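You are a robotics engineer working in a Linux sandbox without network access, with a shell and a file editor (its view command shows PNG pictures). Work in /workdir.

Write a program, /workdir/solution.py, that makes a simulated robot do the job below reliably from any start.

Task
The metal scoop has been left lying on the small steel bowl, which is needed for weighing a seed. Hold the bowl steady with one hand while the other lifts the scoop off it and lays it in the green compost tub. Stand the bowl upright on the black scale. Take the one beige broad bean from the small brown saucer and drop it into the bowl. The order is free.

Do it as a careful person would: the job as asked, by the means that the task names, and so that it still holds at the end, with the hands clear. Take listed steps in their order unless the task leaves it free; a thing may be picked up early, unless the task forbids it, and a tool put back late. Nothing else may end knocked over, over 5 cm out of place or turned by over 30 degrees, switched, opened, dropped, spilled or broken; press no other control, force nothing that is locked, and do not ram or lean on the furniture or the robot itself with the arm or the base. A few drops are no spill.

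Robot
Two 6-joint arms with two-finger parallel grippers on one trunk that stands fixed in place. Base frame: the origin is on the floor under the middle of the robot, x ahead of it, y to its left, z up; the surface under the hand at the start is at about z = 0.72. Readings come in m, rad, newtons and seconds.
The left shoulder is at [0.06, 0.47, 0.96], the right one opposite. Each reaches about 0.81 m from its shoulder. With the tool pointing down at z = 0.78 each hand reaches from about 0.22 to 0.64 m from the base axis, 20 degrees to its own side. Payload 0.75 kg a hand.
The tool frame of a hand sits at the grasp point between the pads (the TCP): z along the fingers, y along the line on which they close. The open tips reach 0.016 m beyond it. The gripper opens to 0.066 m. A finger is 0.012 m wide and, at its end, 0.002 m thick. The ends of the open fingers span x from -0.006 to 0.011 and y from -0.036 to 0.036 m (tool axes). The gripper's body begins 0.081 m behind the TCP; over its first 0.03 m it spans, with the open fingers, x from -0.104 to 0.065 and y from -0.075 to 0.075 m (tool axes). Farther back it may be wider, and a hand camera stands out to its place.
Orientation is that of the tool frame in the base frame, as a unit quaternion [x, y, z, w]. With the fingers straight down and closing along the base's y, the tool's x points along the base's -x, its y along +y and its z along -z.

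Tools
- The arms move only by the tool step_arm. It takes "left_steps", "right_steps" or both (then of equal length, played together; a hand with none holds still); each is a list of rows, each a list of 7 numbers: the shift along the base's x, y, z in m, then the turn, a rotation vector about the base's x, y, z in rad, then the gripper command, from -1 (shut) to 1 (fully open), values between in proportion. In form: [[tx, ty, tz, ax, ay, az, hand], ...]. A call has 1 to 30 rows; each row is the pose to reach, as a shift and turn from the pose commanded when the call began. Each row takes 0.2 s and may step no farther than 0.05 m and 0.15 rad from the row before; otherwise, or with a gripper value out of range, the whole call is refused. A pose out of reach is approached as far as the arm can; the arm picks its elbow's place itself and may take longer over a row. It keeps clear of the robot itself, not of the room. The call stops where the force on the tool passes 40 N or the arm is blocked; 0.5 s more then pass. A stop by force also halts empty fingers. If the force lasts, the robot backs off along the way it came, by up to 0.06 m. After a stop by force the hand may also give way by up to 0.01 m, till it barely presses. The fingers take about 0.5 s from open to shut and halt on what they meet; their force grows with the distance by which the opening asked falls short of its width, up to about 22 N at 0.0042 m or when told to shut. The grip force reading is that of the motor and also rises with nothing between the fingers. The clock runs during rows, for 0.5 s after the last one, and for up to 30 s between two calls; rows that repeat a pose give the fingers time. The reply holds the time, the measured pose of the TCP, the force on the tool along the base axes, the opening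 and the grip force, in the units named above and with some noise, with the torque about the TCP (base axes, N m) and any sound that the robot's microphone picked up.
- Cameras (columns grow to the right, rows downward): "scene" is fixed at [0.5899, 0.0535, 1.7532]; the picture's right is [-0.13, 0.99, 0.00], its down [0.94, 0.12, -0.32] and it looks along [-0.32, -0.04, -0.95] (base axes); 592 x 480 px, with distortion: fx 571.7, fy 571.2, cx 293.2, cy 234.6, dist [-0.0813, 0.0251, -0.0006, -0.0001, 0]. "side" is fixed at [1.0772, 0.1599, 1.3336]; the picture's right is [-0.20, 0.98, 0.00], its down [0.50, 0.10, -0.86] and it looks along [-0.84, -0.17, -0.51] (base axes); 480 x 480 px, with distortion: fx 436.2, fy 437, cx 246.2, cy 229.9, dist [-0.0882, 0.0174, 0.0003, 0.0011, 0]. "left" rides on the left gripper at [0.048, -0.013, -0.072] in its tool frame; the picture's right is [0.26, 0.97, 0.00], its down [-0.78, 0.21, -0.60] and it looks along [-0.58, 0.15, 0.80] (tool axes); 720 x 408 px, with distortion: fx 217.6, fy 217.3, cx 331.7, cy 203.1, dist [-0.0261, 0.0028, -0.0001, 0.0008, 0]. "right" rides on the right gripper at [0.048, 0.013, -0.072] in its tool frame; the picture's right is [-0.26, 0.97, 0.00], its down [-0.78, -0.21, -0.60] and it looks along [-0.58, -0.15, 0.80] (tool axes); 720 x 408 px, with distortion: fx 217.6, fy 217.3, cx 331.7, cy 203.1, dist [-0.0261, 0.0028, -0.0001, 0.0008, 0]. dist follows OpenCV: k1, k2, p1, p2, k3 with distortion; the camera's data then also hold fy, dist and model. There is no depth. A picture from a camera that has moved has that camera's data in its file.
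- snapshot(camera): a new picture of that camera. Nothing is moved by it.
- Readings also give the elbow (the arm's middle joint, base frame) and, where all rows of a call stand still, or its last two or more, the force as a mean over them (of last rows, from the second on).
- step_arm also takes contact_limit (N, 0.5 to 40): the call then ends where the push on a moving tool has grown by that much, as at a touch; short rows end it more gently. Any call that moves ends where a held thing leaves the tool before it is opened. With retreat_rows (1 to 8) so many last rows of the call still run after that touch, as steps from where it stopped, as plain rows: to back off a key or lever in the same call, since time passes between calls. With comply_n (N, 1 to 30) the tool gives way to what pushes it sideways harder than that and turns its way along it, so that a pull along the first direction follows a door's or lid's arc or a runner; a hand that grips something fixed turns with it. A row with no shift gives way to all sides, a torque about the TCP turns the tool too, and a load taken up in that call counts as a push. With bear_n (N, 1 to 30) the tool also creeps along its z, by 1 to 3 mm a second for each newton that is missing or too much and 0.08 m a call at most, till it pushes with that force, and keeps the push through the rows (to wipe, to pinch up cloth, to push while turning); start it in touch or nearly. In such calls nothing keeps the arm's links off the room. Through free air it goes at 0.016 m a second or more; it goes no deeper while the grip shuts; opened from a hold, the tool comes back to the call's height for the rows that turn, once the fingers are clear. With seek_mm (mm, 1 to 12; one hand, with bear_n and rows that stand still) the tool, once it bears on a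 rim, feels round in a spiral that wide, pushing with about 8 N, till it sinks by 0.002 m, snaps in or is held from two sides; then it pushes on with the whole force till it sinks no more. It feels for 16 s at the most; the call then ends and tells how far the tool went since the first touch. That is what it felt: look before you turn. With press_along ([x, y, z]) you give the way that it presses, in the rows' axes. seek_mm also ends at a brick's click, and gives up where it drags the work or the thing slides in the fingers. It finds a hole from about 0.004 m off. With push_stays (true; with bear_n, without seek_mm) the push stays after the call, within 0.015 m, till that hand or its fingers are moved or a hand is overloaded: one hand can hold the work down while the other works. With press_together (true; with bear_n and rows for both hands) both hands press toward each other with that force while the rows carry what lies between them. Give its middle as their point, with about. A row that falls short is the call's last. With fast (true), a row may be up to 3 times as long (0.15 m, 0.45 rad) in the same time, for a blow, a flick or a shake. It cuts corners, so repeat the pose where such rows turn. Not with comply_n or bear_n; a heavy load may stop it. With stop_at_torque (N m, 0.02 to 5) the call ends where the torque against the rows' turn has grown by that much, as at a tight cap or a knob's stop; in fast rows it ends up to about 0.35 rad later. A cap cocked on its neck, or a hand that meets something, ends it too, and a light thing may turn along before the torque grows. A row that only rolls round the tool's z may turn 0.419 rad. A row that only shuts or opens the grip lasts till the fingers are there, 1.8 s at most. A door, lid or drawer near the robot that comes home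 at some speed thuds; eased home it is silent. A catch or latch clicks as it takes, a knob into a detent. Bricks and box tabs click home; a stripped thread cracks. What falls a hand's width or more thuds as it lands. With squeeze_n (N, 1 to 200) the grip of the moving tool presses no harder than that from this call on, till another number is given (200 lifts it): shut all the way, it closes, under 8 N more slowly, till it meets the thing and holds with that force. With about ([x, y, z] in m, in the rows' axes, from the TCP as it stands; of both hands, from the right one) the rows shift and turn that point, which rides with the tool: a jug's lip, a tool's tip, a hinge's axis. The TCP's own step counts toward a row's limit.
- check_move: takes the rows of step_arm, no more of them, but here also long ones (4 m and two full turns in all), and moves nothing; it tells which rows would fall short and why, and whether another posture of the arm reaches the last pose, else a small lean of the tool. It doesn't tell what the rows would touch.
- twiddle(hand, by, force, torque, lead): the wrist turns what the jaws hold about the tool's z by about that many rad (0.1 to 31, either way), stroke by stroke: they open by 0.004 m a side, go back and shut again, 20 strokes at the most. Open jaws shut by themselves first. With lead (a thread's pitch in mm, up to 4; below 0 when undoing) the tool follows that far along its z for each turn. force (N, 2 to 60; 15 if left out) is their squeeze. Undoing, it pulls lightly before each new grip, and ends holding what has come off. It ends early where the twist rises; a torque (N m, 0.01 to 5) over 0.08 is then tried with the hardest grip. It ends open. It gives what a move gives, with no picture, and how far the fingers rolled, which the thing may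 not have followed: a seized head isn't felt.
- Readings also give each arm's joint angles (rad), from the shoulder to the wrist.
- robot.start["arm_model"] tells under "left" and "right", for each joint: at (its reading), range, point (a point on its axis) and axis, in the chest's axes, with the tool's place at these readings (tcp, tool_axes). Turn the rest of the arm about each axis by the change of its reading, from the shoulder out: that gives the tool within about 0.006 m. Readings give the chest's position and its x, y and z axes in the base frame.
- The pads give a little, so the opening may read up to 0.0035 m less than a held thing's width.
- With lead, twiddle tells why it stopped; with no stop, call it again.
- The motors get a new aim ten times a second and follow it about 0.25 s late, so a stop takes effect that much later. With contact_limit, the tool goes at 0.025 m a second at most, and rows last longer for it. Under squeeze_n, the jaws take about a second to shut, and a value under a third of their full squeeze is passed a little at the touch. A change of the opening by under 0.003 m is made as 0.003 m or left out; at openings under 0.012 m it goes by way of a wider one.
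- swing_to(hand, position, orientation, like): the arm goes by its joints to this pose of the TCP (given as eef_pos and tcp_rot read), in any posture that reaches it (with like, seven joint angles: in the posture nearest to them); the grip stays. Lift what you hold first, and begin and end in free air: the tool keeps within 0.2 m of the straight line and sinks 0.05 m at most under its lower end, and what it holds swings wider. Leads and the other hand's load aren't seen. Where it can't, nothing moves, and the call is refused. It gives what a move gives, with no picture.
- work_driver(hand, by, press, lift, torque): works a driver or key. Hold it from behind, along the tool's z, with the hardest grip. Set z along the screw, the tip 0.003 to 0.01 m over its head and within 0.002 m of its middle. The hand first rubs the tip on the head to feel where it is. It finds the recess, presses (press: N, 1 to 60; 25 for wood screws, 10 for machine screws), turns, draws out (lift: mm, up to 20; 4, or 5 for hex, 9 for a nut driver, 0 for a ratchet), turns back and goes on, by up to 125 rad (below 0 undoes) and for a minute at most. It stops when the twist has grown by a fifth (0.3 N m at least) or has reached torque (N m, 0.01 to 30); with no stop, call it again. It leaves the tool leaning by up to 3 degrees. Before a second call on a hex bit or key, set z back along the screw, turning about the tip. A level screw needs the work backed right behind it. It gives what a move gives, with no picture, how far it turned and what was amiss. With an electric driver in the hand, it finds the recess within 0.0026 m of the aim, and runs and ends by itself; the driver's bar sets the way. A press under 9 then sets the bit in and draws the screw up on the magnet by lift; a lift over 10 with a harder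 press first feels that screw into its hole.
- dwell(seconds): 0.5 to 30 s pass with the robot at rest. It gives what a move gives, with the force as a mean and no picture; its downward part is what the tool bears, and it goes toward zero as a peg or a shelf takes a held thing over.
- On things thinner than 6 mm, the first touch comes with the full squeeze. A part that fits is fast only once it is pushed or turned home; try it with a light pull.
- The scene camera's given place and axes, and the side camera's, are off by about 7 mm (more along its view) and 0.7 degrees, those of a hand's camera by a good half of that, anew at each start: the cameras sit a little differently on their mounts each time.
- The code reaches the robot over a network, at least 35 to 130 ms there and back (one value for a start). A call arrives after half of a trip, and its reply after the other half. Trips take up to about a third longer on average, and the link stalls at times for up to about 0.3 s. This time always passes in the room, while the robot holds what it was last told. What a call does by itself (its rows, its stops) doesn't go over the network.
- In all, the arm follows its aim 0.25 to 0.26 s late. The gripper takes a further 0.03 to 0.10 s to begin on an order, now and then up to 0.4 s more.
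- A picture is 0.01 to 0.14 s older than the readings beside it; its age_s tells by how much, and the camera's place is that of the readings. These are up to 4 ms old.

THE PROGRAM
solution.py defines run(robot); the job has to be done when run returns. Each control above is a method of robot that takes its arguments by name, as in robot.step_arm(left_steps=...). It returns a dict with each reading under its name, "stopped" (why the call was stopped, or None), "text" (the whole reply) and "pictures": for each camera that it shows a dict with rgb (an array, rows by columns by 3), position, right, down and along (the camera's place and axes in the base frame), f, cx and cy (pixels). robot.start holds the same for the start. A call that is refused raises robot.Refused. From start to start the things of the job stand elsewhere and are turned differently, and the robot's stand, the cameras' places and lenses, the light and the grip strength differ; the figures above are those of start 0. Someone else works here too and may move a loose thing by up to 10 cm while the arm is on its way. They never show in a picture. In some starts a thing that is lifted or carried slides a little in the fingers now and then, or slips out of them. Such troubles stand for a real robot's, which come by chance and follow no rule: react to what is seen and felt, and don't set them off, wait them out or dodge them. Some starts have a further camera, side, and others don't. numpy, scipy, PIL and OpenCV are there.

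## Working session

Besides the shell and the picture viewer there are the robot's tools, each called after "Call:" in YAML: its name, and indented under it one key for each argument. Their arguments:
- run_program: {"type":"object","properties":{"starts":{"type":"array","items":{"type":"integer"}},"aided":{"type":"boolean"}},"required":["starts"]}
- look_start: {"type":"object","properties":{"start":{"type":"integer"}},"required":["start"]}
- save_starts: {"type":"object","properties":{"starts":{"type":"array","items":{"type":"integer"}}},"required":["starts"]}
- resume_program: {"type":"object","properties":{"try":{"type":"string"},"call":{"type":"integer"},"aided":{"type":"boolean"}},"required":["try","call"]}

Start 0 reads:
t: 0.0
left_eef_pos: [0.3747, 0.1868, 1.0057]
left_tcp_rot: [0.001, 1.0, 0.003, -0.003]
left_force: [0.6, -0.2, -0.2]
left_ft_torque: [0.04, 0.04, -0.01]
left_finger_gap: 0.0661
left_gripper_force: 0.2
left_joint angles: [0.733, 0.232, 0.0, 1.447, 0.0, 1.473, 0.73]
left_elbow: [0.155, 0.3849, 1.2381]
right_eef_pos: [0.3253, -0.1388, 1.0477]
right_tcp_rot: [-0.001, 1.0, -0.005, -0.004]
right_force: [-0.1, 0.7, -0.1]
right_ft_torque: [0.03, 0.0, -0.01]
right_finger_gap: 0.0661
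right_gripper_force: 0.1
right_joint angles: [0.895, 0.234, 0.0, 1.307, 0.002, 1.616, 0.892]
right_elbow: [0.1398, -0.3712, 1.2383]
chest position: [-0.0001, -0.0001, 0.96]
chest axes: [[1.0, -0.0002, 0.0], [0.0002, 1.0, 0.0], [0.0, 0.0, 1.0]]
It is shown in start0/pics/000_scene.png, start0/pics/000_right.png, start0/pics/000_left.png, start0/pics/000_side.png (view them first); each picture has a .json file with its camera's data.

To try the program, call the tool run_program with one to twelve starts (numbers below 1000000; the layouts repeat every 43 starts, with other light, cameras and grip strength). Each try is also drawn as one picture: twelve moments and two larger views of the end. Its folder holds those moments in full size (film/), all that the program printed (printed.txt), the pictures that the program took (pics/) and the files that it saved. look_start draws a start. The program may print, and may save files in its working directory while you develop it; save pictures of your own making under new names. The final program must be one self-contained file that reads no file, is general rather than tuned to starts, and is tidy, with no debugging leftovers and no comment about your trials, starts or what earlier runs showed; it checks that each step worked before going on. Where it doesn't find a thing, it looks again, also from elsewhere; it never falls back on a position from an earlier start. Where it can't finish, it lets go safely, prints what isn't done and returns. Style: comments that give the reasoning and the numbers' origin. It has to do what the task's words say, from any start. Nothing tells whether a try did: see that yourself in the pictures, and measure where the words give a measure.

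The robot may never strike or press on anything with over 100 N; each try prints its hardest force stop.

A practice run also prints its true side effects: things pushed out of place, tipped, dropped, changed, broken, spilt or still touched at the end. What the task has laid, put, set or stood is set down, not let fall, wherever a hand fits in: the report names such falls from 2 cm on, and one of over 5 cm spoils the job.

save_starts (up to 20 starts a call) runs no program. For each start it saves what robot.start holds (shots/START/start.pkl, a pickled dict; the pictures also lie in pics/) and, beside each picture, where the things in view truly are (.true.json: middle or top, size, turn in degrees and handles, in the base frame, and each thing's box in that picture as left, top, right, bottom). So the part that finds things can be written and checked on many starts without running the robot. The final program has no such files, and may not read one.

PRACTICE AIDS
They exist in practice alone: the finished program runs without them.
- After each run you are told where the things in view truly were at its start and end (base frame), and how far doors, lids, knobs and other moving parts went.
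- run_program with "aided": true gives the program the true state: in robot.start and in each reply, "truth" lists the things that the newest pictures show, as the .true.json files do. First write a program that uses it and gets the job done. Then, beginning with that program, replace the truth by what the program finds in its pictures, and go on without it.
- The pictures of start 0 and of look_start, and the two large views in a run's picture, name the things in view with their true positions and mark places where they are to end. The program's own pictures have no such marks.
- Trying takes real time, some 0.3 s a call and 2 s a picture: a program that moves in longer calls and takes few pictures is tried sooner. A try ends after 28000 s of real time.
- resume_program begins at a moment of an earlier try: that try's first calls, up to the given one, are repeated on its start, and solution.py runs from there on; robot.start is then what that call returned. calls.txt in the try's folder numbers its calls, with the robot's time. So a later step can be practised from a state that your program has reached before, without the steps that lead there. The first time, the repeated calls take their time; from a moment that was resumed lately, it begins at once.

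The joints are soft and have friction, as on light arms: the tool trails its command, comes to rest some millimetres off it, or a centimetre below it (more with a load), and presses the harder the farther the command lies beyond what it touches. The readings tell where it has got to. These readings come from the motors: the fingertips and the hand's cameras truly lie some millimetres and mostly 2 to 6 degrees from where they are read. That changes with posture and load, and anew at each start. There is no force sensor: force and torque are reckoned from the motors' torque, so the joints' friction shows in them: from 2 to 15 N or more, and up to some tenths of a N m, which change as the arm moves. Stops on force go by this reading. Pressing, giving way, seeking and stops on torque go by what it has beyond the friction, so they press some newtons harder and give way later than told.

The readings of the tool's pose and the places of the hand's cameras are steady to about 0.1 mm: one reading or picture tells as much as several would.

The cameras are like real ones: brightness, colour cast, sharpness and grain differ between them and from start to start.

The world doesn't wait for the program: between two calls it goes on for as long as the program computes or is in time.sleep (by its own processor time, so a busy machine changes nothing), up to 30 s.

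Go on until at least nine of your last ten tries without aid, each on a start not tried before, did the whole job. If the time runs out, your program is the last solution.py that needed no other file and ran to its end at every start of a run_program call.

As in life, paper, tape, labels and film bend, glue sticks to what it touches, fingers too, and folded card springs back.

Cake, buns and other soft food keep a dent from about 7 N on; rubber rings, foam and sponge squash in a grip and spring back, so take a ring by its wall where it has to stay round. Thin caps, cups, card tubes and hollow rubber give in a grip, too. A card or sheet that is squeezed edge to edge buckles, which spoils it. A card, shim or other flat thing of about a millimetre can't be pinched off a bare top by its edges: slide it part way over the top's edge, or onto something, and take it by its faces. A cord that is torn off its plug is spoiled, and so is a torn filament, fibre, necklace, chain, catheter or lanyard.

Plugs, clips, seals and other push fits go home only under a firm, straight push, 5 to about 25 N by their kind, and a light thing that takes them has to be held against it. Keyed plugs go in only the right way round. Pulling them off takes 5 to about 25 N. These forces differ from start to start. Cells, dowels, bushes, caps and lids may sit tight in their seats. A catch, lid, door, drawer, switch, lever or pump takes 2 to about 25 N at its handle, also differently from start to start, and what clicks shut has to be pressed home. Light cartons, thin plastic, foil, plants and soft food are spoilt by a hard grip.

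```bash
cd /workdir; ls -laR . | head -50; cat start0/pics/*.json; nproc; python3 -c "import cv2, scipy, numpy; print(cv2.__version__, scipy.__version__, numpy.__version__)"; pip list 2>/dev/null
```

```text
.:
total 16
drwxr-xr-x  4 agent agent 4096 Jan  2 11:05 .
drwxr-xr-x 22 root  root  4096 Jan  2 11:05 ..
drwxr-xr-x  2 agent agent 4096 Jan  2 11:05 pics
drwxr-xr-x  3 agent agent 4096 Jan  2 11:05 start0

./pics:
total 8
drwxr-xr-x 2 agent agent 4096 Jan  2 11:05 .
drwxr-xr-x 4 agent agent 4096 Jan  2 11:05 ..

./start0:
total 12
drwxr-xr-x 3 agent agent 4096 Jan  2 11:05 .
drwxr-xr-x 4 agent agent 4096 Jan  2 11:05 ..
drwxr-xr-x 2 agent agent 4096 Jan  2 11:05 pics

./start0/pics:
total 1716
drwxr-xr-x 2 agent agent   4096 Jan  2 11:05 .
drwxr-xr-x 3 agent agent   4096 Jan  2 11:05 ..
-rw-r--r-- 1 agent agent    276 Jan  1  1970 000_left.json
-rw-r--r-- 1 agent agent 452592 Jan  1  1970 000_left.png
-rw-r--r-- 1 agent agent    277 Jan  1  1970 000_right.json
-rw-r--r-- 1 agent agent 480422 Jan  1  1970 000_right.png
-rw-r--r-- 1 agent agent    278 Jan  1  1970 000_scene.json
-rw-r--r-- 1 agent agent 398973 Jan  1  1970 000_scene.png
-rw-r--r-- 1 agent agent    274 Jan  1  1970 000_side.json
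-rw-r--r-- 1 agent agent 389533 Jan  1  1970 000_side.png
{"position": [0.3267, 0.1733, 1.0784], "right": [-0.2542, 0.9671, 0.0097], "down": [0.7816, 0.1996, 0.591], "along": [0.5696, 0.1578, -0.8066], "f": 217.6, "cx": 331.7, "cy": 203.1, "fy": 217.3, "dist": [-0.0261, 0.0028, -0.0001, 0.0008, 0], "model": "radial", "age_s": 0.041}{"position": [0.2773, -0.1265, 1.1213], "right": [0.2554, 0.9668, -0.012], "down": [0.7825, -0.1994, 0.5898], "along": [0.5679, -0.16, -0.8075], "f": 217.6, "cx": 331.7, "cy": 203.1, "fy": 217.3, "dist": [-0.0261, 0.0028, -0.0001, 0.0008, 0], "model": "radial", "age_s": 0.046}{"position": [0.5899, 0.0535, 1.7532], "right": [-0.1304, 0.9915, 0.0], "down": [0.9384, 0.1235, -0.3226], "along": [-0.3199, -0.0421, -0.9465], "f": 571.7, "cx": 293.2, "cy": 234.6, "fy": 571.2, "dist": [-0.0813, 0.0251, -0.0006, -0.0001, 0], "model": "radial", "age_s": 0.049}{"position": [1.0772, 0.1599, 1.3336], "right": [-0.2016, 0.9795, 0.0], "down": [0.4996, 0.1028, -0.8602], "along": [-0.8425, -0.1734, -0.51], "f": 436.2, "cx": 246.2, "cy": 229.9, "fy": 437.0, "dist": [-0.0882, 0.0174, 0.0003, 0.0011, 0], "model": "radial", "age_s": 0.048}2
4.12.0 1.16.1 2.3.5
```

View /workdir/start0/pics/000_scene.png

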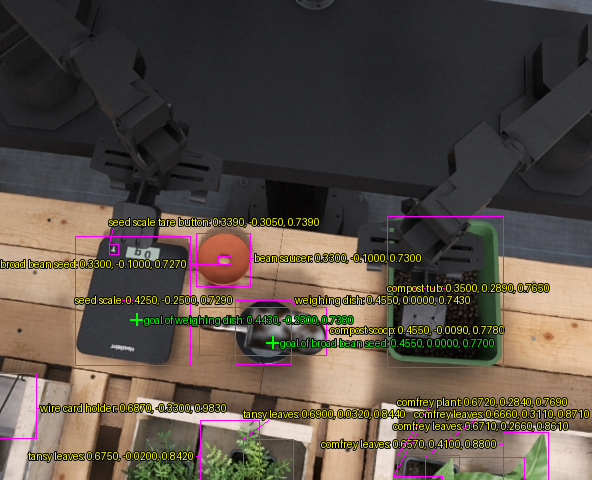

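View /workdir/start0/pics/000_side.png

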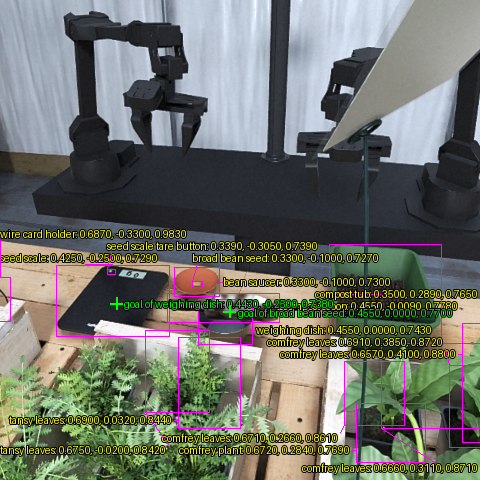

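View /workdir/start0/pics/000_left.png

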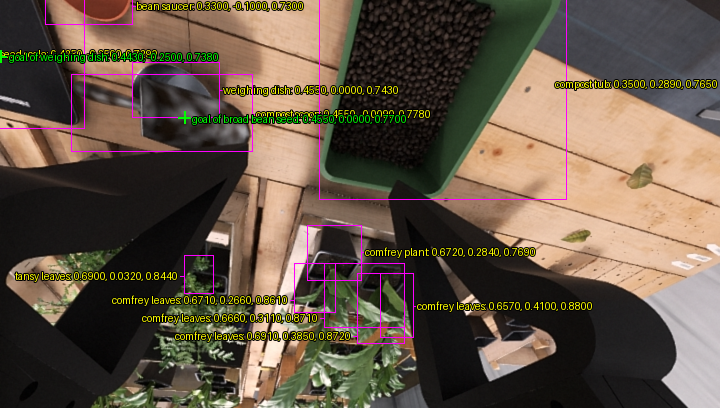

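View /workdir/start0/pics/000_right.png

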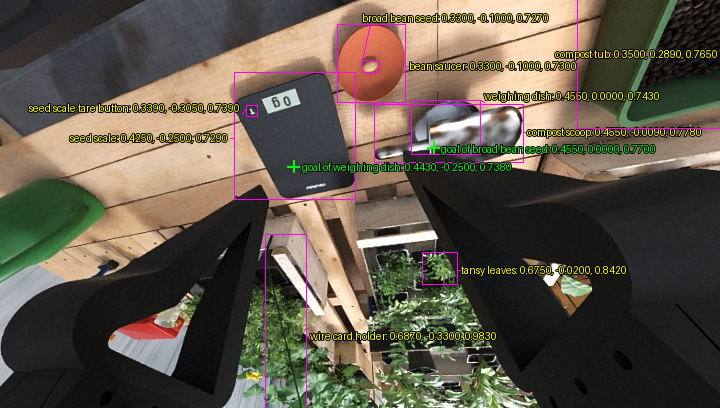

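Call:
save_starts:
  starts: [0,1,2,3,4,5,6,7,8,9,10,11,12,13,14,15,16,17,18,19]

```text
shots/0: start.pkl, pics/000_scene.true.json, pics/000_right.true.json, pics/000_left.true.json, pics/000_side.true.json
shots/1: start.pkl, pics/000_scene.true.json, pics/000_right.true.json, pics/000_left.true.json, pics/000_side.true.json
shots/2: start.pkl, pics/000_scene.true.json, pics/000_right.true.json, pics/000_left.true.json, pics/000_side.true.json
shots/3: start.pkl, pics/000_scene.true.json, pics/000_right.true.json, pics/000_left.true.json, pics/000_side.true.json
shots/4: start.pkl, pics/000_scene.true.json, pics/000_right.true.json, pics/000_left.true.json, pics/000_side.true.json
shots/5: start.pkl, pics/000_scene.true.json, pics/000_right.true.json, pics/000_left.true.json, pics/000_side.true.json
shots/6: start.pkl, pics/000_scene.true.json, pics/000_right.true.json, pics/000_left.true.json, pics/000_side.true.json
shots/7: start.pkl, pics/000_scene.true.json, pics/000_right.true.json, pics/000_left.true.json, pics/000_side.true.json
shots/8: start.pkl, pics/000_scene.true.json, pics/000_right.true.json, pics/000_left.true.json, pics/000_side.true.json
shots/9: start.pkl, pics/000_scene.true.json, pics/000_right.true.json, pics/000_left.true.json, pics/000_side.true.json
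shots/10: start.pkl, pics/000_scene.true.json, pics/000_right.true.json, pics/000_left.true.json, pics/000_side.true.json
shots/11: start.pkl, pics/000_scene.true.json, pics/000_right.true.json, pics/000_left.true.json, pics/000_side.true.json
shots/12: start.pkl, pics/000_scene.true.json, pics/000_right.true.json, pics/000_left.true.json, pics/000_side.true.json
shots/13: start.pkl, pics/000_scene.true.json, pics/000_right.true.json, pics/000_left.true.json, pics/000_side.true.json
shots/14: start.pkl, pics/000_scene.true.json, pics/000_right.true.json, pics/000_left.true.json, pics/000_side.true.json
shots/15: start.pkl, pics/000_scene.true.json, pics/000_right.true.json, pics/000_left.true.json, pics/000_side.true.json
shots/16: start.pkl, pics/000_scene.true.json, pics/000_right.true.json, pics/000_left.true.json, pics/000_side.true.json
shots/17: start.pkl, pics/000_scene.true.json, pics/000_right.true.json, pics/000_left.true.json, pics/000_side.true.json
shots/18: start.pkl, pics/000_scene.true.json, pics/000_right.true.json, pics/000_left.true.json, pics/000_side.true.json
shots/19: start.pkl, pics/000_scene.true.json, pics/000_right.true.json, pics/000_left.true.json, pics/000_side.true.json
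```

```bash
cd /workdir; ls -R shots/0 shots/1; cat shots/0/pics/000_scene.true.json; python3 -c "
import pickle
s=pickle.load(open('shots/0/start.pkl','rb'))
for k,v in s.items():
    if k!='pictures': print(k,':',v)
for k,v in s['pictures'].items():
    print(k,{a:(b if a!='rgb' else b.shape) for a,b in v.items()})
"
```

```text
shots/0:
pics
start.pkl

shots/0/pics:
000_left.json
000_left.png
000_left.true.json
000_right.json
000_right.png
000_right.true.json
000_scene.json
000_scene.png
000_scene.true.json
000_side.json
000_side.png
000_side.true.json

shots/1:
pics
start.pkl

shots/1/pics:
000_left.json
000_left.png
000_left.true.json
000_right.json
000_right.png
000_right.true.json
000_scene.json
000_scene.png
000_scene.true.json
000_side.json
000_side.png
000_side.true.json
{"time_s": 0.0, "things": [{"name": "weighing dish", "centre": [0.455, 0.0, 0.743], "size": [0.11, 0.107, 0.046], "yaw": -90.0, "tilt": 0, "foot_top_z": [0.72, 0.766], "box": [235, 300, 291, 364]}, {"name": "compost scoop", "centre": [0.455, -0.009, 0.778], "size": [0.219, 0.075, 0.041], "yaw": -89.0, "tilt": 9, "foot_top_z": [0.74, 0.816], "handles": [[0.457, -0.075, 0.773]], "box": [199, 307, 326, 355]}, {"name": "compost tub", "centre": [0.35, 0.289, 0.765], "size": [0.24, 0.18, 0.09], "yaw": -176.0, "tilt": 0, "foot_top_z": [0.72, 0.81], "box": [387, 216, 503, 367]}, {"name": "seed scale pan", "top": [0.443, -0.25, 0.738], "size": [0.146, 0.14], "yaw": -90.0}, {"name": "broad bean seed", "centre": [0.33, -0.1, 0.727], "size": [0.024, 0.015, 0.007], "yaw": -90.0, "tilt": 0, "foot_top_z": [0.724, 0.731], "box": [218, 256, 231, 264]}, {"name": "bean saucer", "centre": [0.33, -0.1, 0.73], "size": [0.1, 0.098, 0.021], "yaw": -90.0, "tilt": 0, "foot_top_z": [0.72, 0.741], "box": [196, 233, 250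, 286]}, {"name": "comfrey leaves", "centre": [0.671, 0.266, 0.861], "moves": "turns", "axis": [0.0, -1.0, 0.0], "pivot": [0.672, 0.284, 0.802], "now": 0.0, "shut_open": [0.0, 75.0], "box": [393, 476, 442, 486]}, {"name": "comfrey leaves", "centre": [0.666, 0.311, 0.871], "moves": "turns", "axis": [0.0, -1.0, 0.0], "pivot": [0.672, 0.284, 0.802], "now": 0.2, "shut_open": [0.0, 75.0], "box": [425, 457, 524, 486]}, {"name": "seed scale", "centre": [0.425, -0.25, 0.729], "size": [0.17, 0.22, 0.018], "yaw": -90.0, "tilt": 0, "foot_top_z": [0.72, 0.738], "box": [75, 236, 190, 365]}, {"name": "seed scale tare button", "centre": [0.339, -0.305, 0.739], "handles": [[0.339, -0.305, 0.741]], "moves": "slides", "axis": [0.0, 0.0, -1.0], "now": -0.0, "shut_open": [0.0, 0.002], "box": [109, 244, 118, 254]}, {"name": "comfrey leaves", "centre": [0.657, 0.41, 0.88], "moves": "turns", "axis": [0.0, -1.0, 0.0], "pivot": [0.68, 0.402, 0.802], "now": 0.6, "shut_open": [0.0, 75.0], "box": [503, 432, 548, 484]}, {"name": "tansy leaves", "centre": [0.69, 0.032, 0.844], "moves": "turns", "axis": [0.0, -1.0, 0.0], "pivot": [0.688, 0.007, 0.795], "now": -0.0, "shut_open": [0.0, 75.0], "box": [243, 439, 293, 487]}, {"name": "comfrey plant", "centre": [0.672, 0.284, 0.769], "size": [0.086, 0.086, 0.085], "yaw": -93.0, "tilt": 0, "foot_top_z": [0.727, 0.812], "box": [397, 455, 459, 486]}, {"name": "comfrey leaves", "centre": [0.691, 0.385, 0.872], "moves": "turns", "axis": [0.0, -1.0, 0.0], "pivot": [0.68, 0.402, 0.802], "now": -0.3, "shut_open": [0.0, 75.0]}, {"name": "tansy leaves", "centre": [0.675, -0.02, 0.842], "moves": "turns", "axis": [0.0, -1.0, 0.0], "pivot": [0.688, 0.007, 0.795], "now": 0.3, "shut_open": [0.0, 75.0], "box": [200, 420, 259, 487]}, {"name": "wire card holder", "centre": [0.687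, -0.33, 0.983], "size": [0.09, 0.207, 0.384], "yaw": -90.0, "tilt": 0, "foot_top_z": [0.791, 1.175], "box": [-13, 373, 36, 438]}]}stopped : None
text : t: 0.0
left_eef_pos: [0.3747, 0.1868, 1.0057]
left_tcp_rot: [0.001, 1.0, 0.003, -0.003]
left_force: [0.6, -0.2, -0.2]
left_ft_torque: [0.04, 0.04, -0.01]
left_finger_gap: 0.0661
left_gripper_force: 0.2
left_joint angles: [0.733, 0.232, 0.0, 1.447, 0.0, 1.473, 0.73]
left_elbow: [0.155, 0.3849, 1.2381]
right_eef_pos: [0.3253, -0.1388, 1.0477]
right_tcp_rot: [-0.001, 1.0, -0.005, -0.004]
right_force: [-0.1, 0.7, -0.1]
right_ft_torque: [0.03, 0.0, -0.01]
right_finger_gap: 0.0661
right_gripper_force: 0.1
right_joint angles: [0.895, 0.234, 0.0, 1.307, 0.002, 1.616, 0.892]
right_elbow: [0.1398, -0.3712, 1.2383]
chest position: [-0.0001, -0.0001, 0.96]
chest axes: [[1.0, -0.0002, 0.0], [0.0002, 1.0, 0.0], [0.0, 0.0, 1.0]]
t : 0.0
left_eef_pos : [0.3747, 0.1868, 1.0057]
left_tcp_rot : [0.001, 1.0, 0.003, -0.003]
left_force : [0.6, -0.2, -0.2]
left_ft_torque : [0.04, 0.04, -0.01]
left_finger_gap : 0.0661
left_gripper_force : 0.2
left_joint angles : [0.733, 0.232, 0.0, 1.447, 0.0, 1.473, 0.73]
left_elbow : [0.155, 0.3849, 1.2381]
right_eef_pos : [0.3253, -0.1388, 1.0477]
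right_tcp_rot : [-0.001, 1.0, -0.005, -0.004]
right_force : [-0.1, 0.7, -0.1]
right_ft_torque : [0.03, 0.0, -0.01]
right_finger_gap : 0.0661
right_gripper_force : 0.1
right_joint angles : [0.895, 0.234, 0.0, 1.307, 0.002, 1.616, 0.892]
right_elbow : [0.1398, -0.3712, 1.2383]
chest position : [-0.0001, -0.0001, 0.96]
chest axes : [[1.0, -0.0002, 0.0], [0.0002, 1.0, 0.0], [0.0, 0.0, 1.0]]
arm_model : {'left': {'at': [0.73234, 0.23283, 0.0, 1.44723, 0.00035, 1.47219, 0.73025], 'range': [[-3.05433, 3.05433], [-1.81514, 1.22173], [0.0, 0.0], [0.03491, 3.10669], [-3.05433, 3.05433], [-1.8326, 2.19911], [-3.05433, 3.05433]], 'point': [[0.06, 0.47, -0.0481], [0.06, 0.47, 0.0], [0.06, 0.47, 0.0], [0.1545, 0.385, 0.2782], [0.3024, 0.252, 0.2564], [0.3763, 0.1856, 0.2455], [0.3754, 0.1863, 0.1407]], 'axis': [[0.0, 0.0, -1.0], [0.6686, 0.7436, 0.0], [0.0, 0.0, 0.0], [0.6686, 0.7436, 0.0], [-0.7391, 0.6647, 0.109], [0.6686, 0.7436, -0.0003], [0.0081, -0.007, 0.9999]], 'slides': [False, False, False, False, False, False, False], 'tcp': [0.3747, 0.187, 0.0457], 'tool_axes': [[-1.0, 0.0012, 0.0073], [0.0013, 1.0, 0.0069], [-0.0073, 0.0069, -0.9999]]}, 'right': {'at': [0.89466, 0.23353, 0.0, 1.30673, 0.00157, 1.61565, 0.89274], 'range': [[-3.05433, 3.05433], [-1.81514, 1.22173], [0.0, 0.0], [0.03491, 3.10669], [-3.05433, 3.05433], [-1.8326, 2.19911], [-3.05433, 3.05433]], 'point': [[0.06, -0.47, -0.048], [0.06, -0.47, 0.0], [0.06, -0.47, 0.0], [0.1397, -0.3707, 0.2781], [0.2648, -0.2147, 0.2842], [0.3273, -0.1368, 0.2873], [0.3262, -0.1378, 0.1826]], 'axis': [[0.0, 0.0, 1.0], [-0.78, 0.6257, 0.0], [0.0, 0.0, 0.0], [-0.78, 0.6257, 0.0], [0.6254, 0.7797, 0.0307], [-0.7801, 0.6257, 0.0017], [-0.0101, -0.01, -0.9999]], 'slides': [False, False, False, False, False, False, False], 'tcp': [0.3254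, -0.1388, 0.0876], 'tool_axes': [[-1.0, -0.0012, 0.0094], [-0.0013, 0.9999, -0.01], [-0.0094, -0.01, -0.9999]]}}
scene {'position': array([0.5899, 0.0535, 1.7532]), 'right': array([-0.1304,  0.9915,  0.    ]), 'down': array([ 0.9384,  0.1235, -0.3226]), 'along': array([-0.3199, -0.0421, -0.9465]), 'f': 571.7, 'cx': 293.2, 'cy': 234.6, 'fy': 571.2, 'dist': array([-0.0813,  0.0251, -0.0006, -0.0001,  0.    ]), 'model': 'radial', 'age_s': 0.049, 'rgb': (480, 592, 3)}
right {'position': array([ 0.2773, -0.1265,  1.1213]), 'right': array([ 0.2554,  0.9668, -0.012 ]), 'down': array([ 0.7825, -0.1994,  0.5898]), 'along': array([ 0.5679, -0.16  , -0.8075]), 'f': 217.6, 'cx': 331.7, 'cy': 203.1, 'fy': 217.3, 'dist': array([-0.0261,  0.0028, -0.0001,  0.0008,  0.    ]), 'model': 'radial', 'age_s': 0.046, 'rgb': (408, 720, 3)}
left {'position': array([0.3267, 0.1733, 1.0784]), 'right': array([-0.2542,  0.9671,  0.0097]), 'down': array([0.7816, 0.1996, 0.591 ]), 'along': array([ 0.5696,  0.1578, -0.8066]), 'f': 217.6, 'cx': 331.7, 'cy': 203.1, 'fy': 217.3, 'dist': array([-0.0261,  0.0028, -0.0001,  0.0008,  0.    ]), 'model': 'radial', 'age_s': 0.041, 'rgb': (408, 720, 3)}
side {'position': array([1.0772, 0.1599, 1.3336]), 'right': array([-0.2016,  0.9795,  0.    ]), 'down': array([ 0.4996,  0.1028, -0.8602]), 'along': array([-0.8425, -0.1734, -0.51  ]), 'f': 436.2, 'cx': 246.2, 'cy': 229.9, 'fy': 437.0, 'dist': array([-0.0882,  0.0174,  0.0003,  0.0011,  0.    ]), 'model': 'radial', 'age_s': 0.048, 'rgb': (480, 480, 3)}
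```

Call:
save_starts:
  starts: [20,21,22,23,24,25,26,27,28,29,30,31]

```text
shots/20: start.pkl, pics/000_scene.true.json, pics/000_right.true.json, pics/000_left.true.json, pics/000_side.true.json
shots/21: start.pkl, pics/000_scene.true.json, pics/000_right.true.json, pics/000_left.true.json, pics/000_side.true.json
shots/22: start.pkl, pics/000_scene.true.json, pics/000_right.true.json, pics/000_left.true.json, pics/000_side.true.json
shots/23: start.pkl, pics/000_scene.true.json, pics/000_right.true.json, pics/000_left.true.json, pics/000_side.true.json
shots/24: start.pkl, pics/000_scene.true.json, pics/000_right.true.json, pics/000_left.true.json, pics/000_side.true.json
shots/25: start.pkl, pics/000_scene.true.json, pics/000_right.true.json, pics/000_left.true.json, pics/000_side.true.json
shots/26: start.pkl, pics/000_scene.true.json, pics/000_right.true.json, pics/000_left.true.json, pics/000_side.true.json
shots/27: start.pkl, pics/000_scene.true.json, pics/000_right.true.json, pics/000_left.true.json, pics/000_side.true.json
shots/28: start.pkl, pics/000_scene.true.json, pics/000_right.true.json, pics/000_left.true.json, pics/000_side.true.json
shots/29: start.pkl, pics/000_scene.true.json, pics/000_right.true.json, pics/000_left.true.json, pics/000_side.true.json
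shots/30: start.pkl, pics/000_scene.true.json, pics/000_right.true.json, pics/000_left.true.json, pics/000_side.true.json
shots/31: start.pkl, pics/000_scene.true.json, pics/000_right.true.json, pics/000_left.true.json, pics/000_side.true.json
```

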